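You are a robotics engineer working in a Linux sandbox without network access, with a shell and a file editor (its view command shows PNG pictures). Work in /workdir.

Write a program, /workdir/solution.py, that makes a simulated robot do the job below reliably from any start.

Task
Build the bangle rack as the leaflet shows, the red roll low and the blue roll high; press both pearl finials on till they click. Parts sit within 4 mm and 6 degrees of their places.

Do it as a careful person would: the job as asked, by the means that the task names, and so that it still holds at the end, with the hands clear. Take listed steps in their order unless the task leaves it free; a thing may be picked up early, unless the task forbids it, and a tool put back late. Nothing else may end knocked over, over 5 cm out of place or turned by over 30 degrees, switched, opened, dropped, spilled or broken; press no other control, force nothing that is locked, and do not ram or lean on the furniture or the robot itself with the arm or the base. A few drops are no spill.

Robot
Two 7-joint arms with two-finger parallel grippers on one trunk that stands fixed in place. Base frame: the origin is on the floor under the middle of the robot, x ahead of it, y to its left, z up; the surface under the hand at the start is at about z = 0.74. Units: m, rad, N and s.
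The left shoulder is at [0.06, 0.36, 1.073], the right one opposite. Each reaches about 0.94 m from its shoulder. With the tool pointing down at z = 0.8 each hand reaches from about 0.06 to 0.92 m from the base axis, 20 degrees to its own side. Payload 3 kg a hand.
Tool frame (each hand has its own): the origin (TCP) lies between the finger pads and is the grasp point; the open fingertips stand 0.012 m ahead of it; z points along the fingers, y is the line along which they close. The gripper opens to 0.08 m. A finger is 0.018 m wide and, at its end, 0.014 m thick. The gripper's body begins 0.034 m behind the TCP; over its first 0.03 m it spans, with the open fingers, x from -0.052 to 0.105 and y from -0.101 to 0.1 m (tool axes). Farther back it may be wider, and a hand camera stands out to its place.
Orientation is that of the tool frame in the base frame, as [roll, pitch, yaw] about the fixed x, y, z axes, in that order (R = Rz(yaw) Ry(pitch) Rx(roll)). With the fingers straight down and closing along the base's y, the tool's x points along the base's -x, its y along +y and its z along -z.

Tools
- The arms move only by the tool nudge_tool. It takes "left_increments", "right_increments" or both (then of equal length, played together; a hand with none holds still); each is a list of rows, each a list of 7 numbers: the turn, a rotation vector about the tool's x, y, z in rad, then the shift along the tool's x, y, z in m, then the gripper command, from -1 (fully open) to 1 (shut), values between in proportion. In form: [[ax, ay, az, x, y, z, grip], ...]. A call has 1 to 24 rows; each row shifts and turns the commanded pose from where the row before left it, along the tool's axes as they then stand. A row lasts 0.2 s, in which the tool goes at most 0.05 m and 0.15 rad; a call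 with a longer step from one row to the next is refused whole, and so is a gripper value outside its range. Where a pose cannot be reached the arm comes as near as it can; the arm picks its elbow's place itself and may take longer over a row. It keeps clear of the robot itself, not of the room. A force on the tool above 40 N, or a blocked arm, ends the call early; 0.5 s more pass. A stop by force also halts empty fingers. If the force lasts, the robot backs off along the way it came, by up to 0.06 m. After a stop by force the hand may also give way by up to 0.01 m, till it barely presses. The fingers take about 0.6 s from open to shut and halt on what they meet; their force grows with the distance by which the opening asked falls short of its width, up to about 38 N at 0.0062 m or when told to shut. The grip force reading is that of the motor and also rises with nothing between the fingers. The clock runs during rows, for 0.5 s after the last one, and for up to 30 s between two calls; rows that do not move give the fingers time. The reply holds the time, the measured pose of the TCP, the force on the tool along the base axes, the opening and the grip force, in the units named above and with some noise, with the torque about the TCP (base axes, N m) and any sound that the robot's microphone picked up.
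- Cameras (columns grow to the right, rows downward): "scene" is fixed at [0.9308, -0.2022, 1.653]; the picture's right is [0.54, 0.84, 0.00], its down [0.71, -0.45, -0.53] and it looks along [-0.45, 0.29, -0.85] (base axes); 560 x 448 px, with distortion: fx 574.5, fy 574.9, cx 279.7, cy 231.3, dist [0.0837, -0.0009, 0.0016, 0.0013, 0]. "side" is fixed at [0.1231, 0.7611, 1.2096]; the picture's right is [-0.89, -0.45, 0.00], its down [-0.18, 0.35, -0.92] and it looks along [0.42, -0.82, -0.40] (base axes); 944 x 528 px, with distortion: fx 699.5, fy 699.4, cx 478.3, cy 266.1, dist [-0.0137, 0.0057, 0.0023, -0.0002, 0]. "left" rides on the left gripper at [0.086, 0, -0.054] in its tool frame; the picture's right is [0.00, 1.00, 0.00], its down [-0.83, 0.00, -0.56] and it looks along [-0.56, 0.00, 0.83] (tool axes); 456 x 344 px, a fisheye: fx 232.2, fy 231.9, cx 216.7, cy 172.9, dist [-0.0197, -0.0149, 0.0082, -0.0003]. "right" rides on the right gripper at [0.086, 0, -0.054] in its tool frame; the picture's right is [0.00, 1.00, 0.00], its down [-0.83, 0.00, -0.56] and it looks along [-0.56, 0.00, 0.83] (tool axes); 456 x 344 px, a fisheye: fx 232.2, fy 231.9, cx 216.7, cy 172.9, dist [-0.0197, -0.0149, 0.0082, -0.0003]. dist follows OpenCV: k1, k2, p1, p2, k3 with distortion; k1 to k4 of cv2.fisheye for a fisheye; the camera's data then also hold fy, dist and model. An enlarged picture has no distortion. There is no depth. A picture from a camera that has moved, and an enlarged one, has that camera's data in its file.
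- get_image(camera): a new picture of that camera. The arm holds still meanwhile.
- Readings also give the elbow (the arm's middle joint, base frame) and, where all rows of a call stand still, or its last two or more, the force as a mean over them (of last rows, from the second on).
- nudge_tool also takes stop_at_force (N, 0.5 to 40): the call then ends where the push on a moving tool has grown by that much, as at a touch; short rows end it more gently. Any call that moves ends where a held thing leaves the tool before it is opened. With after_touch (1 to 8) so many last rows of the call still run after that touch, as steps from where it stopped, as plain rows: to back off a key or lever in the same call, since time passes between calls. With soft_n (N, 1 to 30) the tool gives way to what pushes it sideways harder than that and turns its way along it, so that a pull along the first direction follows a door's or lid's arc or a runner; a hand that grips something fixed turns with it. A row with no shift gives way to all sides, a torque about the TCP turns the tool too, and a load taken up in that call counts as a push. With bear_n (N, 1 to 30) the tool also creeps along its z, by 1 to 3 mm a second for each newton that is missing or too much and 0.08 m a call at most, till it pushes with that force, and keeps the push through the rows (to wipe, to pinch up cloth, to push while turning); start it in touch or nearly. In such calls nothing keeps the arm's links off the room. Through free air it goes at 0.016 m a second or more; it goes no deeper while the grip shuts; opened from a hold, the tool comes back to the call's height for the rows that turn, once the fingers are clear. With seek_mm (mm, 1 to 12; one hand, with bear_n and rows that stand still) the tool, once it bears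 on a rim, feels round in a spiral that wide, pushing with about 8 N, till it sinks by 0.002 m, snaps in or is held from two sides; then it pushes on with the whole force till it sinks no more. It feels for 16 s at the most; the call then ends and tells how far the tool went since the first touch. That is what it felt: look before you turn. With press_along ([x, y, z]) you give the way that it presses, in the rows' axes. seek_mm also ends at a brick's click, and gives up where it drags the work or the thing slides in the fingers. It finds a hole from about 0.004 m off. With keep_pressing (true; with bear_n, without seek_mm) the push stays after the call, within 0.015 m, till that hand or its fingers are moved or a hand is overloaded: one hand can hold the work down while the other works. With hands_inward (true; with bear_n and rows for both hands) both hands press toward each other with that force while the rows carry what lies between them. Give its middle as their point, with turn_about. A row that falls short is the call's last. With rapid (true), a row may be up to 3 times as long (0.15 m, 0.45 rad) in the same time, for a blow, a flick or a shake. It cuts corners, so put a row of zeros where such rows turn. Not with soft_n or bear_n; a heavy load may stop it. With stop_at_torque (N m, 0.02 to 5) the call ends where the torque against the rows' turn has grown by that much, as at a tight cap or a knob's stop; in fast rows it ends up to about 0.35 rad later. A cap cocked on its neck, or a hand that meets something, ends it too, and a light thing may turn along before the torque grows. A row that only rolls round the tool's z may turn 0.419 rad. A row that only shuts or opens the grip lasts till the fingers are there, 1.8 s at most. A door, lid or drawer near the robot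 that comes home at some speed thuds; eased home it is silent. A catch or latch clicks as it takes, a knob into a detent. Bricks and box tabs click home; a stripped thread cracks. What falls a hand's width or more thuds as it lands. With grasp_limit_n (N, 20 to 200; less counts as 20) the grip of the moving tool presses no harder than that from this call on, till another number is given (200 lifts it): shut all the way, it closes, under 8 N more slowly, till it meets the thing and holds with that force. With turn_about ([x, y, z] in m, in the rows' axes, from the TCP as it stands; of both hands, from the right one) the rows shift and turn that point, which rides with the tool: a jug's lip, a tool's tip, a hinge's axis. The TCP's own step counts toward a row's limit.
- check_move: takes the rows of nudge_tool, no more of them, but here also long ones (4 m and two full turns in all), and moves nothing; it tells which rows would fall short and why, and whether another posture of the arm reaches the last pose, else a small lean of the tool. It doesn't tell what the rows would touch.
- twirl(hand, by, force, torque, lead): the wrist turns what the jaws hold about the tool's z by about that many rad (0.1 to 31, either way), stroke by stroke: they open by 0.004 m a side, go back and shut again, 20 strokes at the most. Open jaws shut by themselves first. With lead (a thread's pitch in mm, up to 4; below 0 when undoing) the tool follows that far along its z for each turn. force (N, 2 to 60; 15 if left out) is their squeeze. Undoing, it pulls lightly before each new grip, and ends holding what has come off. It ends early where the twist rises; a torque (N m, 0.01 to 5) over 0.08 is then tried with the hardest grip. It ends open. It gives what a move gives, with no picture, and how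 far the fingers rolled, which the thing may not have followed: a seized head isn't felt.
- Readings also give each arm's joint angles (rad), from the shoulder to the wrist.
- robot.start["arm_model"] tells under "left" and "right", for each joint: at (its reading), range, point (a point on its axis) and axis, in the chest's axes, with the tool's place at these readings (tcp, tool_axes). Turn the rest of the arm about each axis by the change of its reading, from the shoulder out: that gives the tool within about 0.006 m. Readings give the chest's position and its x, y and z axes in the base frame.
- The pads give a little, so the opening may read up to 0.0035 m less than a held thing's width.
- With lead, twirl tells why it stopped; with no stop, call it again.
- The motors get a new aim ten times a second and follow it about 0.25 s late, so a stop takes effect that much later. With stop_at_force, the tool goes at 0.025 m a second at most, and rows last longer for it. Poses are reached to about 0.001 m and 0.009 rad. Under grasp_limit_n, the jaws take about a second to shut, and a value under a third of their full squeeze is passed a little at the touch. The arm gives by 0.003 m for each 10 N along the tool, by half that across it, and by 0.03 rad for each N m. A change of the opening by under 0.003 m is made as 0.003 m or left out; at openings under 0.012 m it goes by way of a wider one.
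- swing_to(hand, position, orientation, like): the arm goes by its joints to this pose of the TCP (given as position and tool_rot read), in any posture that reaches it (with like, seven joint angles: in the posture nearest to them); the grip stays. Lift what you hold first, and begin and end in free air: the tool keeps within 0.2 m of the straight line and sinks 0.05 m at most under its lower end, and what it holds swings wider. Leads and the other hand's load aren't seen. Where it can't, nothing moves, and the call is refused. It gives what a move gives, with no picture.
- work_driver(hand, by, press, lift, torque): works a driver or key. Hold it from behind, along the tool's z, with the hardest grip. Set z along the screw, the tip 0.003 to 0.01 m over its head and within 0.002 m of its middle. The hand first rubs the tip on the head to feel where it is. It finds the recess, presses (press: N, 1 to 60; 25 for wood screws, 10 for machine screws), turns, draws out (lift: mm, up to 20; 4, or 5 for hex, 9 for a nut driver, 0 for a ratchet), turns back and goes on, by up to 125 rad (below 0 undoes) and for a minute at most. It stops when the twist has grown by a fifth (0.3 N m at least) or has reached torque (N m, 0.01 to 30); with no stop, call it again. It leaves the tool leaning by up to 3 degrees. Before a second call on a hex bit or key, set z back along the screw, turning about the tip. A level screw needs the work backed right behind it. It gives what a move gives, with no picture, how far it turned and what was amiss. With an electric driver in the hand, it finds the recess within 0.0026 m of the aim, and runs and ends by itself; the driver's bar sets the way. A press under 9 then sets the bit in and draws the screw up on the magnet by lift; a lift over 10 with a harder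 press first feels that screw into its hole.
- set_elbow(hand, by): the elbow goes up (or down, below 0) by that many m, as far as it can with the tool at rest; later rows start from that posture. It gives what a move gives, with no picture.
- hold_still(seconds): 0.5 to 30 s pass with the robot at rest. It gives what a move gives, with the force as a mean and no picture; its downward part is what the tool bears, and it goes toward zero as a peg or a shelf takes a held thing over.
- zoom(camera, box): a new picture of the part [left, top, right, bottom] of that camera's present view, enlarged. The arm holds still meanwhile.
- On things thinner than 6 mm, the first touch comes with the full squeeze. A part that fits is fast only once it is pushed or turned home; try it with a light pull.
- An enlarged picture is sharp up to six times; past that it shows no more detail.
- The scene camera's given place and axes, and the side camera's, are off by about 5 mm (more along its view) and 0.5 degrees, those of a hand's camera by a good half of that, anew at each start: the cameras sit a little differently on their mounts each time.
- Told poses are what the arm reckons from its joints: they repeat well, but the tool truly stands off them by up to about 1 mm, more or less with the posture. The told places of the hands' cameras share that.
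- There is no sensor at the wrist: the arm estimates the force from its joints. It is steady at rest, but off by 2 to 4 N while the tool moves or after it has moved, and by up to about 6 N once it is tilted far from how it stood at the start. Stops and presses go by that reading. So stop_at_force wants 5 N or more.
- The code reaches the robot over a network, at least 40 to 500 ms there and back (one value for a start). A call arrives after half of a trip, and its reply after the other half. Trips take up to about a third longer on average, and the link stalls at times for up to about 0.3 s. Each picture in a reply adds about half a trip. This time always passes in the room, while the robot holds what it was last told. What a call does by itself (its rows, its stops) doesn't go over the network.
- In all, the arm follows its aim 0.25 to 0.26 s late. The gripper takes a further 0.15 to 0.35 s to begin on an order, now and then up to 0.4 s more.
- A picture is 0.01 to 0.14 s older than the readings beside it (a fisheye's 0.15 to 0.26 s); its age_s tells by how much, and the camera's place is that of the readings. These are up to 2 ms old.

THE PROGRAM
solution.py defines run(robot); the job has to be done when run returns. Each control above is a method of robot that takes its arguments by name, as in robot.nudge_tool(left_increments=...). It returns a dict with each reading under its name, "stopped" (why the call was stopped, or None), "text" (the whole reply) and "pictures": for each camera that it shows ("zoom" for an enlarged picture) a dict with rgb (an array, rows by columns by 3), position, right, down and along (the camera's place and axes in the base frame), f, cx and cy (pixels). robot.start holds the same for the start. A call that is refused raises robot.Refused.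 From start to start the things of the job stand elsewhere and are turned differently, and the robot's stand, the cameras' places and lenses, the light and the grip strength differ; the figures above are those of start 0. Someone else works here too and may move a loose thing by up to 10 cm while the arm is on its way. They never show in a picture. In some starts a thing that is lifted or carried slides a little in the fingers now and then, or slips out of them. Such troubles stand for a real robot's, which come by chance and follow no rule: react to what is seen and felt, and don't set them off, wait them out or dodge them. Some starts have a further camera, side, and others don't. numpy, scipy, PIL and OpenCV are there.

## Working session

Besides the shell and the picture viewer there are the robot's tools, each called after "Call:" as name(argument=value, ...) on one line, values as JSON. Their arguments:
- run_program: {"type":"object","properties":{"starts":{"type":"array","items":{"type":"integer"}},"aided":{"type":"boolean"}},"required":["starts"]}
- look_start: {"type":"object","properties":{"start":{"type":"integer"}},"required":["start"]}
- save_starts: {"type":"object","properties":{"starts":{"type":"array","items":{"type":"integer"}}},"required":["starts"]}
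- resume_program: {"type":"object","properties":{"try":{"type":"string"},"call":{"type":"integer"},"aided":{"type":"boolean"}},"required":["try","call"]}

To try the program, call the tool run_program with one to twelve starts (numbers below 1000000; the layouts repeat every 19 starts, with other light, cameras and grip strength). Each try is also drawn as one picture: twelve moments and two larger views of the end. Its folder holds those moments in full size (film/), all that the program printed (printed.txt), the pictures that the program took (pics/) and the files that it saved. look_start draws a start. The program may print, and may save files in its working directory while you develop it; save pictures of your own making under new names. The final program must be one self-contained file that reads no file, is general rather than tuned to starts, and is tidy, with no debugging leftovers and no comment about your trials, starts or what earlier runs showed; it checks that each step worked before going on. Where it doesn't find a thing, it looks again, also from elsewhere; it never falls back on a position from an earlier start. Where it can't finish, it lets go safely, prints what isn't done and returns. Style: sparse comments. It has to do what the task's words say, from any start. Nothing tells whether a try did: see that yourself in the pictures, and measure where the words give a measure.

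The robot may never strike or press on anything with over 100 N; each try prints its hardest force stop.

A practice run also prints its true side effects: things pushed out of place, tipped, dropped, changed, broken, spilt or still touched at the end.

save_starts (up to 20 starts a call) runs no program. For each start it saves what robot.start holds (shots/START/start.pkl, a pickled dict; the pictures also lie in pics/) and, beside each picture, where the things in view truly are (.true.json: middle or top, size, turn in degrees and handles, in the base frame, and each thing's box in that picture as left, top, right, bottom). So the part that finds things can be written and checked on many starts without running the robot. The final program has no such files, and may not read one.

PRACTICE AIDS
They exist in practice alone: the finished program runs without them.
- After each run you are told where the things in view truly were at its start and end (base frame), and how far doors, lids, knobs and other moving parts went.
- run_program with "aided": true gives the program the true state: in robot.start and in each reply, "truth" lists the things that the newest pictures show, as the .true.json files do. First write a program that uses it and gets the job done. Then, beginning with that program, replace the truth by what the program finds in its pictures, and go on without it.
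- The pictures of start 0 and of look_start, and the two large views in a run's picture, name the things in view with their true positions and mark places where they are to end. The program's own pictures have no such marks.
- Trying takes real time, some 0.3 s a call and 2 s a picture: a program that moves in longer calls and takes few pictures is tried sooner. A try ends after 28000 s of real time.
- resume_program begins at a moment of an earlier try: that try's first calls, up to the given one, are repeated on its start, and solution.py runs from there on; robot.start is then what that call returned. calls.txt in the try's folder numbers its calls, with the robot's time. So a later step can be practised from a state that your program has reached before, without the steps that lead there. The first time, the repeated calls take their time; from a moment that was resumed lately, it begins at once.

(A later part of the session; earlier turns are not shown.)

```bash
cd /workdir/dev; cat s3_arm.py
```

```text
# ---------------------------------------------------------------- arms

class Chain:
    """An arm's joints, for choosing postures."""

    def __init__(self, model, chest):
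        self.rest = np.array(model['at'])
        self.low, self.high = np.array(model['range']).T + [[0.12], [-0.12]]
        self.points = apply(chest, model['point'])
        self.axes = unit(np.array(model['axis']) @ chest[:3, :3].T)
        self.tool = chest @ frame(model['tool_axes'], model['tcp'])

    def forward(self, q):
        turns = Rotation.from_rotvec(self.axes * (q - self.rest)[:, None]).as_matrix()
        T, step, points, axes = np.eye(4), np.eye(4), [], []
        for R, p, a in zip(turns, self.points, self.axes):
            points.append(T[:3, :3] @ p + T[:3, 3])
            axes.append(T[:3, :3] @ a)
            step[:3, :3], step[:3, 3] = R, p - R @ p
            T = T @ step
        return T @ self.tool, np.array(points), np.array(axes)

    def spine(self, q):
        """Points along the arm, from its foot to the fingers."""
        tool, joints, _ = self.forward(q)
        corners = [joints[1] - (0, 0, 0.3), *joints[[1, 3, 5, 6]], tool[:3, 3]]
        return np.concatenate([np.linspace(a, b, 6) for a, b in zip(corners, corners[1:])])

    def solve(self, T, swivels=(0.0, 0.35, -0.35)):
        """Joint angles with the elbow up, or None."""
        out = T[:3, 3] - 0.15 * T[:3, 2] - self.points[0]
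        if norm(out) > 0.85:
            return None
        free, middle = [0, 1, 3, 4, 5, 6], (self.low[6] + self.high[6]) / 2
        for swivel in swivels:
            q = np.array([np.arctan2(out[1], out[0]) * self.axes[0, 2], 0.2, swivel, 2.0, 0, 0.9, 0])
            now, _, axes = self.forward(q)
            q[6] = turn_of(T[:3, :3] @ now[:3, :3].T) @ axes[6]
            for _ in range(30):
                now, points, axes = self.forward(q)
                miss = np.concatenate([T[:3, 3] - now[:3, 3], 0.3 * turn_of(T[:3, :3] @ now[:3, :3].T)])
                if norm(miss) < 0.5 * MM:
                    break
                J = np.concatenate([np.cross(axes, now[:3, 3] - points), 0.3 * axes], 1)[free].T
                step = J.T @ np.linalg.solve(J @ J.T + 2e-4 * np.eye(6), miss)
                q[free] += step / max(1, np.abs(step).max() / 0.5)
                q[6] = wrap(q[6] - middle) + middle
            if norm(miss) < 0.5 * MM and (q > self.low).all() and (q < self.high).all() and q[3] > 0.65 and abs(q[4]) < 1.6:
                return q
        return None


class Rig:
    """The link to the robot, with its newest readings."""

    def __init__(self, robot):
        self.robot = robot
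        self.state = dict(robot.start)
        self.scene = Eye('scene', robot.start['pictures']['scene'])
        self.arms = [Arm(self, 'left', 1), Arm(self, 'right', -1)]
        self.settled = False
        self.sounds = []

    def call(self, control, **arguments):
        try:
            reply = getattr(self.robot, control)(**arguments)
        except self.robot.Refused as refusal:
            raise Trouble('%s was refused: %s' % (control, refusal))
        if 'left_position' in reply:
            self.state.update(reply)
        self.sounds += [line for line in reply['text'].splitlines() if line.startswith('heard')]
        return reply

    def settle(self, seconds=0.5):
        self.call('hold_still', seconds=seconds)
        self.settled = True
        for arm in self.arms:
            arm.correct_aim()

    def picture(self, eye, box=None):
        if not self.settled:
            self.settle()
        if box is None:
            picture = self.call('get_image', camera=eye.name)['pictures'][eye.name]
        else:
            picture = self.call('zoom', camera=eye.name, box=[int(v) for v in box])['pictures']['zoom']
        hands, told = Boxes(), None
        for arm in self.arms:
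            if arm.eye is eye:
                told = arm.told @ arm.camera_in_tool
            hands += gripper(arm.width, camera=arm.eye is not eye).at(arm.tool)
        return View(eye, picture, hands, told)

    def close_up(self, eye, camera, points, least):
        """An enlarged picture that holds the points; camera is the eye's present pose."""
        q = lens(eye.first, apply(inv(camera), np.reshape(points, (-1, 3))))
        size = np.array(eye.first['rgb'].shape[1::-1])
        middle = np.clip((q.min(0) + q.max(0)) / 2, least / 2, size - least / 2)
        half = np.maximum((q.max(0) - q.min(0)) / 2 + 3, least / 2)
        return self.picture(eye, [*np.maximum(middle - half, 0), *np.minimum(middle + half, size)])


class Arm:
    def __init__(self, rig, name, side):
        self.rig, self.name, self.side = rig, name, side
        self.eye = Eye(name, rig.state['pictures'][name])
        self.aim, self.doubt, self.in_air = None, None, False
        self.lose_aim()
        self.camera_in_tool = inv(self.told) @ told_pose(self.eye.first)
        self.chain = Chain(rig.state['arm_model'][name], frame(rig.state['chest axes'], rig.state['chest position']))
        self.rest = hand_pose((0.42, 0.38 * side, BOARD_HEIGHT + 0.33))
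        self.spine_at_rest = self.chain.spine(self.chain.solve(self.rest))
        self.squeeze = -1.0
        self.parked = False

    def read(self, what):
        return self.rig.state[self.name + '_' + what]

    @property
    def told(self):
        T = np.eye(4)
        T[:3, :3], T[:3, 3] = Rotation.from_euler('xyz', self.read('tool_rot')).as_matrix(), self.read('position')
        return T

    @property
    def tool(self):
        return inv(self.eye.board) @ self.told

    @property
    def goal(self):
        return inv(self.eye.board) @ self.aim

    @property
    def width(self):
        return self.read('width')

    @property
    def force(self):
        return np.array(self.read('contact_force'))

    def sight(self):
        """How an error of the whole commanded path shows at the tool."""
        H = np.eye(6)
        H[:3, 3:] = np.cross(np.eye(3), self.aim[:3, 3]).T
        return H

    def lose_aim(self):
        self.aim = self.told
        back = inv(self.sight())
        self.doubt = back @ np.diag([1.5 * MM] * 3 + [0.006] * 3) ** 2 @ back.T
        self.in_air = False

    def correct_aim(self):
        """The robot does not tell its commanded pose, so it is filtered from the readings at rest."""
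        if not self.in_air or self.astray():
            return
        self.in_air = False
        H = self.sight()
        off = np.concatenate([self.told[:3, 3] - self.aim[:3, 3], turn_of(self.told @ inv(self.aim))])
        gain = self.doubt @ H.T @ inv(H @ self.doubt @ H.T + np.diag([0.5 * MM] * 3 + [0.004] * 3) ** 2)
        self.aim = pose6(gain @ off) @ self.aim
        self.doubt = self.doubt - gain @ H @ self.doubt + np.diag([0.05 * MM] * 3 + [1e-4] * 3) ** 2

    def camera_at(self, T):
        return T @ self.camera_in_tool @ self.eye.mount

    def viewpoint(self, target, yaw, elevation, distance, aside=0.0):
        """The hand's pose from which its camera looks along yaw and down at the target."""
        ray = np.array([np.cos(yaw) * np.cos(elevation), np.sin(yaw) * np.cos(elevation), -np.sin(elevation)])
        T = hand_pose((0, 0, 0), yaw + aside, (0, max(elevation - 1.05, 0) + min(elevation - 0.7, 0)))
        return pose(target - distance * ray - self.camera_at(T)[:3, 3]) @ T

    def look(self, points=None, least=60):
        if points is None:
            return self.rig.picture(self.eye)
        return self.rig.close_up(self.eye, self.camera_at(self.tool), points, least)

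    def coordinates(self, T):
        """Place, yaw and lean of a pose, with the yaw counted within the wrist's range."""
        M = T @ inv(DOWN)
        q = Rotation.from_matrix(M[:3, :3]).as_quat()
        yaw = 2 * np.arctan2(q[2], q[3])
        lean = turn_of(placed(0, 0, 0, -yaw) @ M)[:2]
        middle = self.easy_yaw(T[:3, 3])
        return np.array([*T[:3, 3], middle + wrap(yaw - middle), *lean])

    def easy_yaw(self, p):
        out = p - apply(inv(self.eye.board), self.chain.points[0])
        return np.arctan2(out[1], out[0]) - 0.8 * self.side

    def twist(self, T):
        return abs(self.coordinates(T)[3] - self.easy_yaw(T[:3, 3]))

    def path(self, start, targets, step, turn):
        poses = []
        a = self.coordinates(start)
        for target in targets:
            b = self.coordinates(target)
            n = int(max(1, np.ceil(norm(b[:3] - a[:3]) / step), np.ceil(norm(b[3:] - a[3:]) / turn)))
            poses += [hand_pose(c[:3], c[3], c[4:]) for c in np.linspace(a, b, n + 1)[1:]]
            a = b
        return poses

    def rows(self, poses):
        steps = [inv(a) @ b for a, b in zip([self.goal] + poses, poses)]
        return [[float(v) for v in (*turn_of(s), *s[:3, 3], self.squeeze)] for s in steps]

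    def posture(self, T):
        return self.chain.solve(self.eye.board @ T)

    def swing(self, T):
        """By the joints to a pose high over the work, which also brings the elbow back up."""
        q, aim = self.posture(T), self.eye.board @ T
        if q is None:
            return self.go(T)
        self.rig.settled = self.parked = False
        try:
            reply = self.rig.call('swing_to', hand=self.name, position=aim[:3, 3].tolist(), like=q.tolist(),
                                  orientation=Rotation.from_matrix(aim[:3, :3]).as_euler('xyz').tolist())
        except Trouble:
            return self.go(T)
        self.lose_aim()
        if reply['stopped']:
            raise Trouble('the %s arm was stopped: %s' % (self.name, reply['stopped']))

    def send(self, rows, **options):
        self.rig.settled = self.parked = False
        return self.rig.call('nudge_tool', **{self.name + '_increments': rows}, **options)

    def move(self, *targets, step=0.035, turn=0.14, **options):
        """Through the targets; gives the reason if the move was stopped."""
        poses = self.path(self.goal, targets, step, turn)
        for i in range(0, len(poses), 24):
            part = poses[i:i + 24]
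            reply = self.send(self.rows(part), **options)
            self.in_air = False
            if reply['stopped']:
                self.stopped_on([self.aim] + [self.eye.board @ T for T in part], reply['stopped'])
                return reply['stopped']
            self.aim = self.eye.board @ part[-1]
        return None

    def stopped_on(self, poses, reason):
        line = poses[-1][:3, 3] - poses[0][:3, 3]
        straight = norm(turn_of(inv(poses[0]) @ poses[-1])) < 0.02 and norm(line) > MM
        if straight and "row's line" in reason:
            line = unit(line)
            self.aim = pose(line * (line @ (self.told[:3, 3] - self.aim[:3, 3]))) @ self.aim
            self.doubt[:3, :3] += np.outer(line, line) * MM ** 2
            if not self.astray():
                return
        self.lose_aim()

    def astray(self):
        off = inv(self.aim) @ self.told
        return norm(off[:3, 3]) > 3 * MM or norm(turn_of(off)) > 0.025

    def go(self, *targets, **options):
        """A move through free air that has to arrive."""
        for _ in range(3):
            stop = self.move(*targets, **options)
            if stop:
                raise Trouble('the %s hand was stopped: %s' % (self.name, stop))
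            self.in_air = True
            if self.astray():
                self.rig.settle()
            if not self.astray():
                return
            self.lose_aim()
            targets = targets[-1:]
        raise OutOfReach('the %s hand does not reach its aim' % self.name)

    def touch(self, T, force):
        """Slowly toward a pose; tells whether something stopped the hand."""
        return self.move(T, step=2.5 * MM, stop_at_force=force) is not None

    def jaws(self, width, **options):
        self.squeeze = float(np.clip(1 - width / 0.04, -1, 1))
        self.send([[0.0] * 6 + [self.squeeze]], **options)
        return self.width

    def seek(self, force, radius):
        """Presses down and feels round for the hole."""
        self.send([[0.0] * 6 + [self.squeeze]] * 2, bear_n=force, seek_mm=radius / MM,
                  press_along=(-self.tool[2, :3]).tolist())
        self.lose_aim()

    def rise(self):
        if self.goal[2, 3] < HIGH - 5 * MM:
            self.go(raised(self.goal, HIGH - self.goal[2, 3]))

    def park(self):
        if not self.parked:
            self.rise()
            self.swing(inv(self.eye.board) @ self.rest)
            self.parked = True

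    def calibrate(self):
        """Finds the camera's mount and the board's place from several sides of the plinth."""
        views = []
        for x, y, z, yaw, lean in ((0, 0.06, 0.2, 0, 0), (0, -0.06, 0.2, 0, 0), (-0.03, 0, 0.21, -3.0, 0),
                                   (-0.03, 0, 0.2, -1.5, 0), (0, 0.1, 0.21, -1.5, -0.5)):
            self.go(hand_pose((x, y * self.side, z), yaw * self.side, (0, lean)))
            if not views:
                grid = np.arange(-0.05, 0.05, 0.002)
                score, shift = match_board(self.look(), grid, grid, np.radians([-3, 0, 3]))
                if score < 0.5:
                    raise Trouble('the plinth is not where the scene camera saw it')
                self.eye.board = self.eye.board @ shift
            views.append(self.look(PLINTH.points * [1.15, 1.1, 1]))
        self.fit_mount(views, 0.01, 9 * MM)
        self.jaws(0)
        spot = hand_pose((0, 0, PLINTH_TOP + TIP), -PI / 2 * self.side)
        self.go(raised(spot, 0.19), raised(spot, 0.03))
        if not self.touch(raised(spot, -0.025), 6):
            raise Trouble('the %s hand does not feel the plinth' % self.name)
        self.rig.settle()
        rise = pose((0, 0, self.tool[2, 3] - spot[2, 3] + 0.3 * MM * max(0.0, self.force[2])))
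        self.go(raised(spot, 0.19))
        self.eye.board = self.eye.board @ rise
        self.eye.mount = inv(self.camera_in_tool) @ inv(rise) @ self.camera_in_tool @ self.eye.mount
        return self.fit_mount(views, 0.02 * MM, 2 * MM)

    def fit_mount(self, views, height_doubt, reach):
        board = self.eye.board
        now = np.concatenate([np.zeros(6), self.eye.mount[:3, 3], turn_of(self.eye.mount)])
        terms = [(v, PLINTH, lambda x, C=inv(v.told) @ board: inv(pose6(x[6:])) @ C @ pose6(x[:6]), Boxes())
                 for v in views]
        fit = Fit(terms, [.01, .01, height_doubt, .0007, .0007, .03] + [.004] * 3 + [.007] * 3, reaches_from(reach), now)
        if fit.share < 0.6:
            raise Trouble('the %s camera does not make out the plinth' % self.name)
        self.eye.board, self.eye.mount = board @ pose6(fit.x[:6]), pose6(fit.x[6:])
        return fit
```

```bash
cd /workdir/dev; cat s4_parts.py
```

```text
# ---------------------------------------------------------------- the parts

YAWS = np.arange(24) * PI / 12
HOLDERS = [placed(0.04, 0.15 * s, 0, yaw) for s in (1, -1) for yaw in (0, PI)]


class Part:
    """goals: its poses in the rack; entry: how far it sinks in there; slack: how far off it may sit."""
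    view_elevations, view_distance = [(0.9, 1.1)], 0.27
    slides = np.arange(0, 36, 7) * MM
    swings = list(product((0, 0.14, -0.14, 0.28, -0.28), (0, 0.12, -0.12), (0,)))
    swing_sigma = [0.006, 0.0015, 0.012, 0.15, 0.12, 0.04]

    def __init__(self, name):
        self.name = name
        self.pose, self.last = None, np.zeros(3)
        self.done = False
        self.failed_grasps = []

    @property
    def boxes(self):
        return Boxes() if self.pose is None else self.shape.boxes.at(self.pose)

    @property
    def points(self):
        return apply(self.pose, self.shape.points)

    @property
    def middle(self):
        return self.points.mean(0)

    def lose(self):
        if self.pose is not None:
            self.last = self.middle
        self.pose, self.done = None, False

    def prepared(self, view):
        return view

    def view_cost(self, ray):
        return abs(ray @ self.pose[:3, 0]) ** 2

    def follow(self, views, blockers, reach):
        """Corrects the pose from pictures; tells whether the part is about where it was thought to be."""
        fit = fit_part([self.prepared(v) for v in views], self.shape, self.pose, self.sigma, reach, blockers,
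                       self.shape.points.mean(0))
        self.share = fit.share
        if fit.share < 0.55 or fit.count < 20:
            return False
        self.pose = fit.pose
        return True

    def in_hand(self, view, tool, blockers):
        """Corrects the pose of the held part, which may have slid in the fingers."""
        view, pinch = self.prepared(view), apply(tool, (0, 0, 0.6 * TIP))

        def fits_from(swings, sigma):
            for slid, swing in product(self.slides, swings):
                guess = raised(self.pose, -slid)
                fit = fit_part([view], self.shape, guess, sigma, 3 * MM, blockers, apply(inv(guess), pinch), (0, 0, 0, *swing))
                yield fit.share - 2 * norm(fit.pose[:3, 3] - self.pose[:3, 3]) - 0.2 * norm(fit.x[3:]), fit

        fits = list(fits_from([(0, 0, 0)], self.hand_sigma))
        if max(fit.share for _, fit in fits) < 0.85:
            fits += fits_from(self.swings, self.swing_sigma)
        fit = max(fits, key=lambda f: f[0])[1]
        self.share = fit.share
        if fit.share > 0.5:
            self.pose = fit.pose
        return fit.share > 0.5

    def resting_places(self):
        """(cost, pose) for putting it down beside the rack."""
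        return [(0, T) for T in self.rests]

    def off(self, goals):
        """How far the part's far points are from the nearest of these poses."""
        return min(norm(apply(T, self.shape.points) - self.points, axis=1).max() for T in goals)


class End(Part):
    shape, thickness, opening, entry, slack = END, 8 * MM, 0.03, TAB, 6 * MM
    sigma = [0.005, 0.003, 0.002, 0.03, 0.02, 0.02]
    hand_sigma = [0.004, 0.001, 0.012, 0.005, 0.04, 0.005]

    def __init__(self, name, side):
        super().__init__(name)
        self.side = side
        self.goals = [placed(0, SLOT_Y * side, SEAT)]
        self.rests = HOLDERS

    def grasps(self):
        return [(cost, self.pose @ hand_pose((x, 0, z), 0, (0, lean)), self.opening)
                for cost, x, z, lean in ((0, 0.027, 0.1035, -0.2), (0.8, 0.024, 0.111, 0), (1.3, 0.012, 0.111, 0))]


class Rail(Part):
    shape, thickness, opening, entry, slack = RAIL, 4 * MM, 0.02, 2 * RAIL_NOTCH, 4 * MM
    sigma = [0.005, 0.003, 0.002, 0.04, 0.01, 0.02]
    hand_sigma = [0.001, 0.001, 0.01, 0.005, 0.04, 0.005]
    slides = Part.slides[:4]
    goals = [placed(0, 0, SEAT + RAIL_FLOOR - RAIL_NOTCH, yaw) for yaw in (-PI / 2, PI / 2)]
    rests = [placed(-0.11, 0, 0, yaw) for yaw in (-PI / 2, PI / 2)]

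    def grasps(self):
        return [(30 * z + 20 * abs(x - 0.012), self.pose @ hand_pose((0, 0, z), yaw) @ pose((x, 0, 0)), self.opening)
                for z in (0.016, 0.019, 0.022) for x in (0.012, 0, -0.012) for yaw in (0, PI)]


class BangleRoll(Part):
    shape, thickness, opening, entry, slack = ROLL, 2 * ROLL_R, 0.04, 22 * MM, 4.5 * MM
    sigma = [0.01, 0.01, 0.004, 1e-6, 0.08, 0.1]
    hand_sigma = [0.005, 0.001, 0.004, 1e-6, 0.06, 0.01]
    slides = Part.slides[:2]
    swings = [(0, pitch, 0) for pitch in (0.1, -0.1, 0.22, -0.22, 0.35, -0.35)]
    swing_sigma = [0.008, 0.001, 0.006, 1e-6, 0.2, 0.02]
    spins = [pose(r=(0, 0, yaw)) @ pose(r=(spin, 0, 0)) for yaw in (0, PI) for spin in np.radians(np.arange(-80, 81, 5))]

    def __init__(self, colour):
        super().__init__(colour + ' roll')
        self.colour = colour
        x, floor = ROLL_NOTCH[colour]
        self.goals = [placed(x, 0, SEAT + floor + AXLE_R, PI / 2) @ spin for spin in self.spins]
        places = [placed(x, s * y, z) for s in (1, -1) for x, y, z in
                  ((0.02, 0.235, 0.017), (-0.02, 0.195, ROLL_R), (0, 0.33, TABLE + ROLL_R), (0, 0.41, TABLE + ROLL_R))]
        self.rests = [T @ spin for T in places for spin in self.spins[::2]]

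    def prepared(self, view):
        return flattened(view, self.colour)

    def off(self, goals):
        tips = np.array([[AXLE_HALF, 0, 0], [-AXLE_HALF, 0, 0]])
        return min(norm(apply(T, tips) - apply(self.pose, tips), axis=1).max() for T in goals)

    def grasps(self):
        along = self.pose[:3, 0]
        across = unit(np.cross([0, 0, 1], along))
        self.pose = frame([along, across, np.cross(along, across)], self.pose[:3, 3])
        return [(25 * abs(x) + abs(lean) + 80 * back + 30 * (0.05 - opening),
                 self.pose @ hand_pose((x, 0, 0), yaw, (lean, 0)) @ pose((0, 0, MM - back)), opening)
                for x in np.arange(-0.048, 0.049, 0.012) for yaw in (0, PI) for lean in np.arange(-0.6, 0.61, 0.2)
                for back in (0, 0.004, 0.008) for opening in (0.05, 0.038)]


class Finial(Part):
    """It stands on its flat, or lies still with its hole at one of a few tilts."""
    shape, thickness, opening, entry, slack = PEARL, 2 * PEARL_R, 0.03, 8 * MM, 3 * MM
    view_elevations, view_distance = [(1.5, 1.3, 1.1), (0.8, 0.62, 1.0)], 0.22
    steady_tilts = np.radians([78, 120, 143, 180])

    def __init__(self):
        super().__init__('finial')
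        self.goals = []

    @property
    def tilt(self):
        return np.arccos(np.clip(self.pose[2, 2], -1, 1))

    def lay(self, middle, hole=(0, 0, -1)):
        tilt = np.arccos(-hole[2])
        steady = self.steady_tilts[np.abs(self.steady_tilts - tilt).argmin()]
        tilt = steady if abs(steady - tilt) < 0.2 else tilt
        self.pose = placed(*middle, np.arctan2(hole[1], hole[0])) @ pose(r=(0, -tilt, 0))

    def view_cost(self, ray):
        return 0

    def sight(self, view, blockers, reach):
        fit = find_ball(view, self.middle, reach, blockers)
        self.share = fit.share
        in_range = abs(norm(fit.middle - view.place) / norm(self.middle - view.place) - 1) < 0.1
        return fit.middle if fit.score > 0.25 and fit.share > 0.55 and fit.count > 15 and in_range else None

    def follow(self, views, blockers, reach):
        middle = self.sight(views[-1], blockers, reach + 4 * MM)
        if middle is None:
            return False
        eye = views[-1].place
        shift = eye + (middle - eye) * (self.middle[2] - eye[2]) / (middle[2] - eye[2]) - self.middle
        self.pose = pose(shift) @ self.pose
        return norm(shift) < 3 * MM

    def in_hand(self, view, tool, blockers):
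        about, sigma = frame(tool[:3, :3].T, self.middle), [0.003, 0.0004, 0.004, 1e-6, 1e-6, 1e-6]
        fits = [fit_group([view], [(PEARL, self.pose)], about, sigma, 1.5 * MM, blockers, (0, 0, z * MM, 0, 0, 0))
                for z in (0, 2.5, -2.5, 5, -5, 7.5)]
        fit = max(fits, key=lambda f: f.share - 20 * norm(f.x[:3]))
        self.share = fit.share
        if fit.share > 0.5:
            self.pose = fit.motion @ self.pose
        return fit.share > 0.5

    def off(self, goals):
        return min(norm(T[:3, 3] - self.middle) for T in goals)

    def grasps(self):
        if self.tilt > 0.3:
            way = np.arctan2(-self.pose[1, 2], -self.pose[0, 2]) if self.tilt < 3.1 else YAWS
            return (self.grasps_at(np.append(way, way + PI), np.radians([0, -12, 12, -23, 23, 33, 42]), 0.5)
                    + [(cost + 1, T, w) for cost, T, w in self.grasps_at(YAWS, (0, 0.25, -0.25), 2)])
        return self.grasps_at(YAWS, (0, 0.17, -0.17, 0.35, -0.35), 2)

    def grasps_at(self, yaws, leans, lean_cost):
        height, out = min(self.middle[2] - surface_at(self.middle), PEARL_R), []
        for lean in leans:
            depth = min(TIP - (height - 1.3 * MM - 8 * MM * abs(np.sin(lean))) / np.cos(lean), 9 * MM)
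            out += [(lean_cost * abs(lean) + 150 * abs(x) + 40 * (0.034 - opening),
                     hand_pose(self.middle, yaw, (0, lean)) @ pose((x, 0, -d)), opening)
                    for d in {depth, 8.5 * MM if self.tilt > 0.3 else depth}
                    for yaw in yaws for x in (0, 0.003, -0.003) for opening in (0.034, 0.025)]
        return out

    def resting_places(self):
        """Near enough to upright to drop on its flat or, where there is room to turn it further, at a steady tilt."""
        table = [(x, s * y) for s in (1, -1) for x, y in ((-0.03, 0.35), (0.05, 0.39))]
        board = [(x, s * y) for s in (1, -1) for x, y in ((-0.06, 0.19), (-0.095, 0.225), (0.02, 0.235))]
        upright = [(4 * tilt ** 2, tilt) for tilt in np.radians([0, 11, 21] if self.tilt > 0.3 else [0])]
        steady = [(3 + 2 * tilt, tilt) for tilt in self.steady_tilts if tilt < self.tilt + 0.3]
        if self.tilt > 0.3 and not steady:
            steady = [(6, self.tilt)]
        return [(cost, placed(x, y, surface_at((x, y)) + min(PEARL_R, PEARL_FLAT + 4.2 * MM * tilt), yaw)
                 @ pose(r=(0, -tilt, 0)))
                for spots, tilts, yaws in ((table + board, upright, YAWS[::2]), (table, steady, (PI / 2, -PI / 2)))
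                for x, y in spots for cost, tilt in tilts for yaw in yaws]
```

```bash
cd /workdir/dev; sed -n 1,320p s5_job.py
```

```text
# ---------------------------------------------------------------- planning

def tilt_of(T):
    return np.arccos(np.clip(-np.asarray(T)[..., 2, 2], -1, 1))


def way_out(hands):
    """Poses on the hand's way to and from these: back along the fingers, and straight up."""
    near = [raised(hands, up) @ pose((0, 0, -back)) for up, back in ((0.003, 0), (0, 0.012), (0, APPROACH))]
    return near + [raised(hands, up) for up in np.arange(0.02, HIGH, 0.04)]


def room_costs(hands, opening, obstacles):
    """A cost for how tight it is for the open hand to get to each pose and away; inf where it can't."""
    body = gripper(opening)
    cost = np.where(body.clearance(hands, obstacles, 2 * MM) > -0.6 * MM, 0.0, np.inf)
    i = np.flatnonzero(cost == 0)
    gap = body.clearance(way_out(hands[i]), obstacles, 5 * MM).min(0)
    cost[i] = np.where(gap > 0.3 * MM, 3 * np.clip(1 - gap / (4 * MM), 0, 1) ** 1.5, np.inf)
    return cost


def tight_grasps(middle, obstacles, opening=0.024):
    """Grasps on a finial in a narrow place: for each yaw, the one with the most room that a random search finds."""
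    random, span = np.random.default_rng(1), np.array([PI / 24, 0.2, 0.75, 5 * MM, 2.5 * MM])
    grasps = []
    for yaw in YAWS:
        best = np.zeros(5)
        for spread in (1, 0.5, 0.25, 0.1):
            tries = np.clip(best + spread * span * random.uniform(-1, 1, (50, 5)), -span, span)
            tries[0] = best
            hands = np.array([hand_pose(middle, yaw + t[0], t[1:3]) @ pose((t[3], 0, t[4] - 7.5 * MM)) for t in tries])
            gaps = gripper(opening).clearance([hands] + way_out(hands)[1:7:2], obstacles, 3 * MM).min(0)
            costs = 0.5 + np.abs(tries) @ [0, 3, 1, 150, 0] - 100 * tries[:, 4]
            k = np.argmin(costs - 1500 * gaps)
            best = tries[k]
        grasps.append((costs[k], hands[k], opening))
    return grasps


def way_round(a, b):
    """Places to pass with a finial, so that it would not fall into the rack."""
    front = [np.array([-0.125, y]) for y in (0.14 * np.sign(a[1]), 0.14 * np.sign(b[1]))]
    beside = [np.array([b[0], 0.15 * np.sign(b[1])])] if b[2] > 0.1 else []
    for vias in (beside, front[1:] + beside, front + beside):
        corners = np.array([a[:2], *vias, beside[0] if beside else b[:2]])
        line = np.concatenate([np.linspace(p, q, 20) for p, q in zip(corners, corners[1:])])
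        if not (np.abs(line) < (0.075, 0.105)).all(1).any():
            return vias
    return beside


class Plan:
    def __init__(self, cost, arm, hand, opening, goal):
        self.cost, self.arm, self.hand, self.opening, self.goal = cost, arm, hand, opening, goal


def strain(arm, hand):
    """A cost for how awkward a pose is for the arm; inf where it is out of reach or too near the other arm."""
    q = arm.posture(hand)
    if q is None or arm.posture(raised(hand, 0.06)) is None:
        return np.inf
    other = next(other for other in arm.rig.arms if other is not arm)
    apart = norm(arm.chain.spine(q)[:, None] - other.spine_at_rest, axis=2).min()
    if apart < 0.25:
        return np.inf
    return (0.6 * max(0, arm.twist(hand) - 1.7) + 2 * max(0, 1.0 - q[3]) + max(0, 0.4 - q[5])
            + 6 * max(0, 0.37 - apart) + 2 * max(0, -hand[1, 3] * arm.side))


def open_grasps(part, grasps, obstacles):
    """Those of the (cost, hand's pose, opening) grasps that have room."""
    costs, hands, openings = [np.array(column) for column in zip(*grasps)]
    for opening in set(openings):
        costs[openings == opening] += room_costs(hands[openings == opening], opening, obstacles)
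    for failed in part.failed_grasps:
        costs += 1.5 * (np.abs(hands - failed)[:, :3].max(1) < [0.3, 0.3, 0.3, 0.008]).all(1)
    return [grasp for grasp in zip(costs, hands, openings) if np.isfinite(grasp[0])]


def best_plan(arms, part, grasps, goals, obstacles):
    """The best way to move the part with one of the grasps to one of the (cost, pose) goals, or None."""
    if not (grasps and goals):
        return None
    costs, hands, openings = [np.array(column) for column in zip(*grasps)]
    extras, goals = [np.array(column) for column in zip(*goals)]
    moves = goals @ inv(part.pose)
    puts = moves[None] @ hands[:, None]
    turns = np.arccos(np.clip((np.trace(moves, axis1=1, axis2=2) - 2) / 2, -1, 1))
    totals = costs[:, None] + extras + 0.5 * tilt_of(puts) + 0.15 * turns + norm(goals[:, :3, 3] - part.middle, axis=1)
    i, j = np.nonzero((tilt_of(puts) < 0.8) & (gripper(part.opening).lowest(puts) > TABLE - 0.6 * MM))
    order = np.argsort(totals[i, j])[:6000]
    best, bound, strains = None, np.inf, {}

    def known_strain(arm, T):
        key = arm.name, tuple(np.round(T[:3] * [8, 8, 8, 100]).ravel())
        if key not in strains:
            strains[key] = strain(arm, T)
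        return strains[key]

    for first in range(0, len(order), 150):
        a, b = i[order[first:first + 150]], j[order[first:first + 150]]
        if totals[a[0], b[0]] >= bound:
            break
        for total, g, k in zip(totals[a, b] + room_costs(puts[a, b], part.opening, obstacles), a, b):
            for arm in arms:
                if total < bound and total + known_strain(arm, hands[g]) < bound:
                    cost = total + known_strain(arm, hands[g]) + known_strain(arm, puts[g, k])
                    if cost < bound:
                        best, bound = Plan(cost, arm, hands[g], openings[g], goals[k]), cost - 0.05
    return best


# ---------------------------------------------------------------- the job

class Job:
    def __init__(self, robot):
        self.rig = Rig(robot)
        self.arms = self.rig.arms
        self.ends = [End('left end', 1), End('right end', -1)]
        self.rail = Rail('tie rail')
        self.rolls = [BangleRoll('red'), BangleRoll('blue')]
        self.finials = [Finial(), Finial()]
        self.parts = self.ends + [self.rail] + self.rolls + self.finials
        self.fixed = GROUND + BOARD.boxes + PLINTH.boxes + FIXTURES
        self.held, self.grip, self.overviews = None, None, []

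    def obstacles(self, *without):
        return sum((part.boxes for part in self.parts if part not in without), self.fixed)

    # moving

    def use(self, arm):
        for other in self.arms:
            if other is not arm:
                other.park()
        return arm

    def free_way(self, arm, start, targets, body, obstacles, margin):
        poses = arm.path(start, targets, 0.012, 0.1)
        return body.clearance(poses, obstacles, margin * 1.01).min() >= margin

    def travel(self, arm, T):
        """The empty hand goes to a pose that is open from above."""
        self.use(arm)
        way = arm.coordinates(T) - arm.coordinates(arm.goal)
        short = norm(way[:2]) < 0.22 and abs(way[3]) < 1.2
        if short and self.free_way(arm, arm.goal, [T], gripper(arm.width), self.obstacles(), 0.012):
            return arm.go(T)
        arm.rise()
        above = raised(T, max(0, HIGH - T[2, 3]))
        arm.swing(above)
        if above[2, 3] > T[2, 3]:
            arm.go(T)

    def carry(self, arm, part, T, vias):
        """The held part goes to a pose, no higher than it needs to with room for a slide in the fingers."""
        load = part.shape.boxes.at(inv(arm.tool) @ part.pose)
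        body, obstacles = gripper(arm.width) + load, self.obstacles(part)
        at, poses = arm.goal, []
        for xy, lowest in [(xy, at[2, 3]) for xy in vias] + [(T[:2, 3], max(at[2, 3], T[2, 3]))]:
            to = pose((*(xy - T[:2, 3]), 0)) @ T
            lowest = max(lowest, at[2, 3])
            for z in np.arange(lowest, lowest + 0.3, 0.01):
                a, b = raised(at, z - at[2, 3]), raised(to, z - to[2, 3])
                if all(self.free_way(arm, raised(a, -sag), [raised(b, -sag)], boxes, obstacles, 4 * MM)
                       for boxes, sag in ((load, SAG), (body, 0))) and \
                        body.clearance([raised(b, up) for up in (0.03, 0.06, 0.1, 0.14)], obstacles).min() > 4 * MM:
                    break
            poses += [a, b]
            at = b
        arm.go(*poses, T, step=0.025, turn=0.12)

    # looking

    def find_board(self):
        for arm in self.arms:
            arm.eye.board = placed(0, 0, BOARD_HEIGHT)
            arm.park()
        scene = self.rig.scene
        scene.board = placed(0, 0, BOARD_HEIGHT)
        view = self.rig.picture(scene)
        score, T = match_board(view, np.arange(0.3, 0.8, 0.004), np.arange(-0.3, 0.3, 0.004), np.radians(np.arange(-40, 41, 4)))
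        if score < 0.5:
            raise Trouble('the work board is not in sight')
        for eye in [scene] + [arm.eye for arm in self.arms]:
            eye.board = eye.board @ T

    def go_to_look(self, arm, T):
        try:
            if self.use(arm).width < 0.075:
                arm.rise()
                arm.jaws(0.08)
            self.travel(arm, T)
        except OutOfReach:
            return False
        return True

    def overview(self, p):
        """A wide picture from high over a place, by the arm on that side."""
        ways = (1.45, -0.3), (1.3, -0.3), (1.3, -1.0), (1.15, -0.5), (1.0, -0.5), (1.45, -2.0)
        for arm, (elevation, yaw) in product(sorted(self.arms, key=lambda arm: -arm.side * p[1]), ways):
            T = arm.viewpoint(np.array([p[0], p[1], 0]), yaw * arm.side, elevation, 0.33)
            T = raised(T, max(0, HIGH - T[2, 3]))
            if strain(arm, T) < 1 and self.go_to_look(arm, T):
                return arm.look()
        return None

    def calibrate(self, arm):
        self.use(arm).calibrate()
        views = [self.overview((x, y * arm.side)) for x, y in ((0.04, 0.07), (-0.03, 0.3))]
        self.overviews += [view for view in views if view]

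    def survey(self):
        views = self.overviews
        for part in self.parts[:5]:
            self.spot(part, views)
        score, T = find_leaflet(views, self.obstacles())
        self.fixed += LEAFLET.at(T if score > 0.08 else placed(0.17, 0, TABLE))
        for part in self.parts:
            if part.pose is None:
                self.search(part, views)

    def spot(self, part, views):
        """A first pose for a part from wide pictures."""
        blockers = self.obstacles(part)
        if isinstance(part, Finial):
            for p in likely_spots(views, blockers)[:4]:
                part.pose = pose(p)
                if self.study(part):
                    return True
                part.pose = None
            return False
        if isinstance(part, BangleRoll):
            patches = [(roll_patch(view, part.colour), view) for view in views]
            guesses = [(patch[1], [view]) for patch, view in patches if patch] + [(part.goals[16], views)]
        else:
            places = part.goals[:1] + [T for T in part.rests if isinstance(part, Rail) or T[1, 3] * part.side > 0]
            guesses = [(T, views) for T in places]
        best = (0, None)
        for guess, seen in guesses:
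            part.pose = guess
            if part.follow(seen, blockers, 6 * MM):
                near = max(view.scale(part.middle) * view.clear(part.points, blockers).mean() for view in seen)
                best = max(best, (part.share * near, part.pose), key=lambda b: b[0])
        part.pose = best[1]
        return part.pose is not None

    def search(self, part, views=()):
        """Looks for a part in the given pictures, then from over its last place and over all the table."""
        part.lose()
        if views and self.spot(part, views):
            return
        places = [(x, y) for x, side in ((0.1, 0.0), (-0.12, 0.12), (0.1, 0.22), (-0.05, 0.38), (0.15, 0.42))
                  for y in {side, -side}]
        for p in [part.last[:2]] + sorted(places, key=lambda p: norm(p - part.last[:2])):
            view = self.overview(p)
            if view and self.spot(part, [view]):
                return
        raise Trouble('the %s is not to be found' % part.name)

    def viewpoints(self, part, rays):
        """(arm, pose, ray) for clear looks at the part from a new side, the best first."""
        obstacles, blockers, body = self.obstacles(), self.obstacles(part), gripper(0.08)
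        points, middle, options = part.points[::max(1, len(part.points) // 40)], part.middle, []
        elevations = part.view_elevations[min(len(rays), len(part.view_elevations) - 1)]
        for arm, yaw, (rank, elevation) in product(self.arms, YAWS, enumerate(elevations)):
            T = arm.viewpoint(middle, yaw, elevation, part.view_distance)
            eye = arm.camera_at(T)[:3, 3]
            ray = unit(middle - eye)
            apart = min([norm(ray - other) for other in rays], default=2)
            hidden = blockers.hide(points + (eye - points) * 0.015, eye).mean()
            if apart > 0.3 and hidden < 0.4:
                cost = (3 * hidden + 0.5 * rank + part.view_cost(ray) + 2 * max(0, 0.85 - apart) + 0.5 * arm.parked
                        + 0.1 * arm.twist(T) + 0.5 * norm(T[:3, 3] - arm.goal[:3, 3]) + 4 * max(0, -arm.side * T[1, 3]))
                options += [(cost + 0.3 * abs(aside), arm, yaw, elevation, aside, ray) for aside in (0, 0.6, -0.6)]
        for _, arm, yaw, elevation, aside, ray in sorted(options, key=lambda o: o[0]):
            T = arm.viewpoint(middle, yaw, elevation, part.view_distance, aside)
            column = [raised(T, up) for up in np.arange(0, max(0.01, HIGH - T[2, 3]), 0.04)]
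            if body.clearance(column, obstacles).min() > 0.015 and max(strain(arm, T), strain(arm, column[-1])) < 0.7:
                yield arm, T, ray

    def close_look(self, part, rays):
        for arm, T, ray in islice(self.viewpoints(part, rays), 0, 24, 8):
            if self.go_to_look(arm, T):
                rays.append(ray)
                return arm.look(part.middle + (part.points - part.middle) * 1.1, 44)
        return None

    def study(self, part):
        """Close looks from several sides; tells whether the part is there."""
        if isinstance(part, Finial):
            return self.study_finial(part)
        views, rays = [], []
        while len(views) < 2:
            view = self.close_look(part, rays)
            if view is None:
                break
            views.append(view)
            if not part.follow(views, self.obstacles(part), 6 * MM if len(views) == 1 else 3 * MM):
                return False
        return bool(views)

    def study_finial(self, part):
        """Finds its middle and the way its hole faces; from above, only a standing one is plain and round."""
        sightings, rays = [], []
        while len(rays) < 5:
            view = self.close_look(part, rays)
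            if view is None:
                break
            middle = part.sight(view, self.obstacles(part), 16 * MM if len(sightings) < 2 else 7 * MM)
            if middle is None:
                if len(rays) > 2 * len(sightings):
                    return False
                continue
            sightings.append((view, middle))
            p, miss = meeting(sightings)
            if miss > 3 * MM:
```

```bash
cd /workdir/dev; sed -n 320,609p s5_job.py
```

```text
            if miss > 3 * MM:
                return False
            part.lay(p)
            if len(sightings) < 2:
                continue
            hole, plainness = find_hole(sightings, self.obstacles(part))
            if plainness > 0.4:
                part.lay(p, hole)
            from_above = any(unit(view.place - p)[2] > 0.95 for view, _ in sightings)
            if plainness > 0.7 or plainness < 0.4 and from_above:
                break
        return len(sightings) >= 2 and 4 * MM < part.middle[2] - surface_at(part.middle) < 0.035

    def locate(self, part):
        for _ in range(3):
            if part.pose is not None and self.study(part):
                return
            self.search(part)
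        raise Trouble('the %s cannot be made out' % part.name)

    # handling

    def take(self, part, plan):
        arm, grip = plan.arm, inv(part.pose) @ plan.hand
        back = pose((0, 0, -APPROACH))
        part.failed_grasps.append(plan.hand)
        self.travel(arm, raised(plan.hand @ back, 0.015))
        arm.jaws(plan.opening)
        before = part.points
        view = arm.look(part.middle + (before - part.middle) * 1.1, 60)
        if not part.follow([view], self.obstacles(part), 4 * MM) or norm(part.points - before, axis=1).max() > 5 * MM:
            part.lose()
            raise Trouble('the %s is no longer where it lay' % part.name)
        hand = part.pose @ grip
        arm.go(hand @ back)
        if arm.move(hand, step=3 * MM, stop_at_force=7) and norm(arm.tool[:3, 3] - hand[:3, 3]) > 2.5 * MM:
            arm.go(hand @ back)
            raise Trouble('the fingers met something on the way to the %s' % part.name)
        if not -4.5 * MM < arm.jaws(0) - part.thickness < 1.5 * MM:
            arm.jaws(plan.opening)
            arm.go(hand @ back)
            raise Trouble('the fingers did not close on the %s' % part.name)
        part.failed_grasps.pop()
        self.held, self.grip = (arm, part), inv(arm.tool) @ part.pose
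        self.grip[1, 3] -= apply(inv(arm.tool), part.middle)[1]
        arm.go(raised(arm.goal, 0.03), step=0.015)
        self.check_hold()

    def check_hold(self):
        """Looks at the held part and brings its pose up to date."""
        arm, part = self.held
        part.pose = arm.tool @ self.grip
        if arm.width > part.thickness * 0.4:
            near = part.points[norm(part.points - arm.camera_at(arm.tool)[:3, 3], axis=1) < 0.125]
            view = arm.look(near, 90)
            part.pose = arm.tool @ self.grip
            if part.in_hand(view, arm.tool, self.obstacles(part)):
                self.grip = inv(arm.tool) @ part.pose
        if arm.width < part.thickness * 0.4:
            raise Trouble('the %s slipped out of the fingers' % part.name)

    def bring(self, goals, height):
        """Carries the held part over the best of the (cost, pose) goals and gives that pose."""
        arm, part = self.held
        plan = best_plan([arm], part, [(0.0, arm.tool, part.opening)], goals, self.obstacles(part))
        if plan is None:
            raise Trouble('the %s cannot be put down as it is held' % part.name)
        vias = way_round(part.middle, plan.goal[:3, 3]) if isinstance(part, Finial) else []
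        self.carry(arm, part, raised(plan.goal @ inv(self.grip), height), vias)
        return plan.goal

    def let_go(self):
        arm, part = self.held
        part.pose = arm.tool @ self.grip
        self.held = None
        arm.jaws(part.opening)
        arm.go(arm.goal @ pose((0, 0, -APPROACH)), step=0.015)

    def set_down(self):
        arm, part = self.held
        goal = self.bring(self.resting_places(part), 0.005 + (SAG if part.shape is not PEARL else 0.005))
        self.check_hold()
        arm.touch(raised(goal @ inv(self.grip), -0.002), 5)
        self.let_go()

    def seen_goal(self, goal):
        """The goal as this hand's camera finds it from the parts that make it."""
        arm, part = self.held
        ends = [end for end in self.ends if end.done and not isinstance(part, End)]
        if isinstance(part, Finial):
            ends = [end for end in ends if end.side * goal[1, 3] > 0]
        things = [(END, end.goals[0]) for end in ends] or [(PLINTH, np.eye(4))]
        points = np.concatenate([apply(T, shape.points) for shape, T in things])
        near = points[norm(points - goal[:3, 3], axis=1) < (0.04 if isinstance(part, Finial) else 0.1)]
        view = arm.look(near, 90)
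        blockers = sum((other.boxes for other in self.parts if other not in ends), Boxes())
        fit = fit_group([view], things, pose(goal[:3, 3]), [0.0015, 0.0015, 0.0006, 0.003, 0.003, 0.005], 2 * MM, blockers)
        self.share = fit.share
        return fit.motion @ goal if fit.share > 0.5 else goal

    def put_in(self, headroom):
        """Brings the held part to the rack and lowers it into its place, by feel if it keeps landing on the rim."""
        arm, part = self.held
        goal = self.bring([(0, T) for T in part.goals], part.entry + headroom)
        for by_feel in (False, False, True, True):
            self.check_hold()
            seen = self.seen_goal(goal)
            hand = seen @ inv(self.grip)
            arm.go(raised(hand, max(arm.goal[2, 3] - hand[2, 3], part.entry + 0.005)), raised(hand, part.entry + 0.005))
            self.rig.settle()
            arm.touch(raised(hand, -0.005), 8)
            if by_feel and isinstance(part, (End, Finial)) and arm.tool[2, 3] > hand[2, 3] + 4 * MM:
                arm.seek(10, 3 * MM)
            self.check_hold()
            if part.middle[2] - apply(seen, part.shape.points)[:, 2].mean() < 4 * MM:
                return seen
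            arm.go(raised(arm.tool, 0.012))
        raise Trouble('the %s does not go into its place' % part.name)

    def recover(self):
        """After a trouble: leaves nothing in the fingers and gets the hands up."""
        for arm in self.arms:
            if arm.astray():
                arm.lose_aim()
        if self.held:
            arm, part = self.held
            part.pose = arm.tool @ self.grip
            if arm.width > part.thickness * 0.4:
                try:
                    arm.go(raised(arm.goal, 0.02))
                    self.check_hold()
                    self.set_down()
                except Trouble:
                    if self.held and arm.width > part.thickness * 0.4:
                        arm.touch(raised(arm.tool, TABLE - arm.tool[2, 3]), 6)
            if self.held:
                self.held = None
                arm.jaws(part.opening)
            part.lose()
        for arm in self.arms:
            arm.rise()

    def resting_places(self, part):
        """Free (cost, pose) places for the part beside the rack."""
        others = sum((other.boxes for other in self.parts if other is not part), Boxes())
        places = part.resting_places()
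        gaps = part.shape.boxes.clearance(np.array([T for _, T in places]), others, 0.07)
        return [(cost + 20 * (0.07 - gap), T) for (cost, T), gap in zip(places, gaps) if gap > 0.015]

    def plan(self, part, goals, obstacles):
        grasps = open_grasps(part, part.grasps(), obstacles)
        plan = best_plan(self.arms, part, grasps, goals, obstacles)
        if isinstance(part, Finial) and (plan is None or plan.cost > 2.5 and part.tilt < 0.3):
            grasps += open_grasps(part, tight_grasps(part.middle, obstacles), obstacles)
            plan = best_plan(self.arms, part, grasps, goals, obstacles)
        return plan

    def plan_aside(self, part, built=()):
        """The plan to move the part to a free place, now or once some more parts are built in."""
        obstacles = sum((other.shape.boxes.at(other.goals[0]) for other in built), self.obstacles(part, *built))
        return self.plan(part, self.resting_places(part), obstacles)

    def set_aside(self, part):
        plan = self.plan_aside(part)
        if plan is None:
            raise Trouble('there is no room to take the %s' % part.name)
        self.take(part, plan)
        self.set_down()

    def free_pegs(self):
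        sides = [s for s in (1, -1) if not any(f.done and f.middle[1] * s > 0 for f in self.finials)]
        return [placed(PEG[0], s * SLOT_Y, SEAT + END_TOP + PEARL_FLAT, yaw) for s in sides for yaw in YAWS]

    def plan_build(self, part):
        if isinstance(part, Finial):
            part.goals = self.free_pegs()
        return self.plan(part, [(0, T) for T in part.goals], self.obstacles(part))

    def clear_ahead(self):
        """Moves loose parts out of places where the growing rack would shut them in."""
        for part in self.rolls + self.finials:
            steps = [other for other in self.parts[:min(self.parts.index(part), 5)] if not other.done]
            if part.done or part.pose is None or not steps:
                continue

            def cost_after(count):
                plan = self.plan_aside(part, steps[:count])
                return plan.cost if plan else np.inf

            now = cost_after(0)
            if now + 1 < cost_after(len(steps)) and all(now < cost_after(n) + 0.5 for n in range(1, len(steps))):
                self.locate(part)
                self.set_aside(part)
                self.locate(part)

    def build(self, part):
        self.locate(part)
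        if self.sits(part):
            return
        plan = self.plan_build(part)
        if plan is None:
            self.set_aside(part)
            self.locate(part)
            plan = self.plan_build(part)
        if plan is None:
            raise Trouble('there is no way to put in the %s' % part.name)
        self.take(part, plan)
        self.put_in(SAG)
        self.let_go()
        if not (self.study(part) and self.sits(part)):
            raise Trouble('the %s does not sit in its place' % part.name)

    def sits(self, part):
        part.done = part.off(part.goals) < part.slack
        return part.done

    def stand_up(self, part):
        """Takes the finial and puts it down turned, till it stands free on its flat; gives the plan to mount it."""
        for _ in range(6):
            self.locate(part)
            if part.tilt < 0.3 and self.obstacles(part).distance(part.middle[None] + [0, 0, 0.004])[0] > 10 * MM:
                plan = self.plan_build(part)
                if plan:
                    return plan
            self.set_aside(part)
        raise Trouble('a finial does not stand on its flat')

    def mount(self, part):
        self.take(part, self.stand_up(part))
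        arm = self.held[0]
        self.rig.sounds.clear()
        goal = self.put_in(0.014)
        if not self.clicked():
            arm.touch(raised(arm.goal, -0.012), 24)
        self.let_go()
        part.pose = goal
        if not part.follow([arm.look(part.points, 60)], self.obstacles(part), 3 * MM):
            part.lose()
            raise Trouble('the finial did not stay on its peg')
        for force in (25, 34):
            if not self.clicked():
                top = hand_pose(goal[:3, 3] + [0, 0, PEARL_R + TIP], arm.coordinates(arm.goal)[3])
                arm.go(raised(top, 0.012))
                arm.jaws(0)
                arm.touch(raised(top, -0.014), force)
                arm.go(raised(top, 0.012))
        part.done = True
        if not self.clicked():
            print('a finial is on its peg, but no click was heard')

    def clicked(self):
        return any(word in sound for sound in self.rig.sounds for word in ('snap', 'click'))

    def attempt(self, step, tries):
        for left in reversed(range(tries)):
            try:
                return step()
            except Trouble as trouble:
                print('trouble:', trouble)
                self.recover()
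                if not left:
                    raise

    def run(self):
        self.find_board()
        for arm in self.arms:
            self.attempt(lambda: self.calibrate(arm), 2)
        self.attempt(self.survey, 3)
        for part in self.parts:
            if isinstance(part, Finial):
                self.attempt(lambda: self.mount(part), 6)
            else:
                self.attempt(self.clear_ahead, 4)
                self.attempt(lambda: self.build(part), 6)
            print('done:', part.name)


def run(robot):
    job = Job(robot)
    try:
        job.run()
    except Trouble as trouble:
        print('stopped:', trouble)
    for arm in job.arms:
        try:
            arm.park()
        except Trouble as trouble:
            print('not parked:', trouble)
    missing = [part.name for part in job.parts if not part.done]
    print('not done: ' + ', '.join(missing) if missing else 'the rack is built')
```

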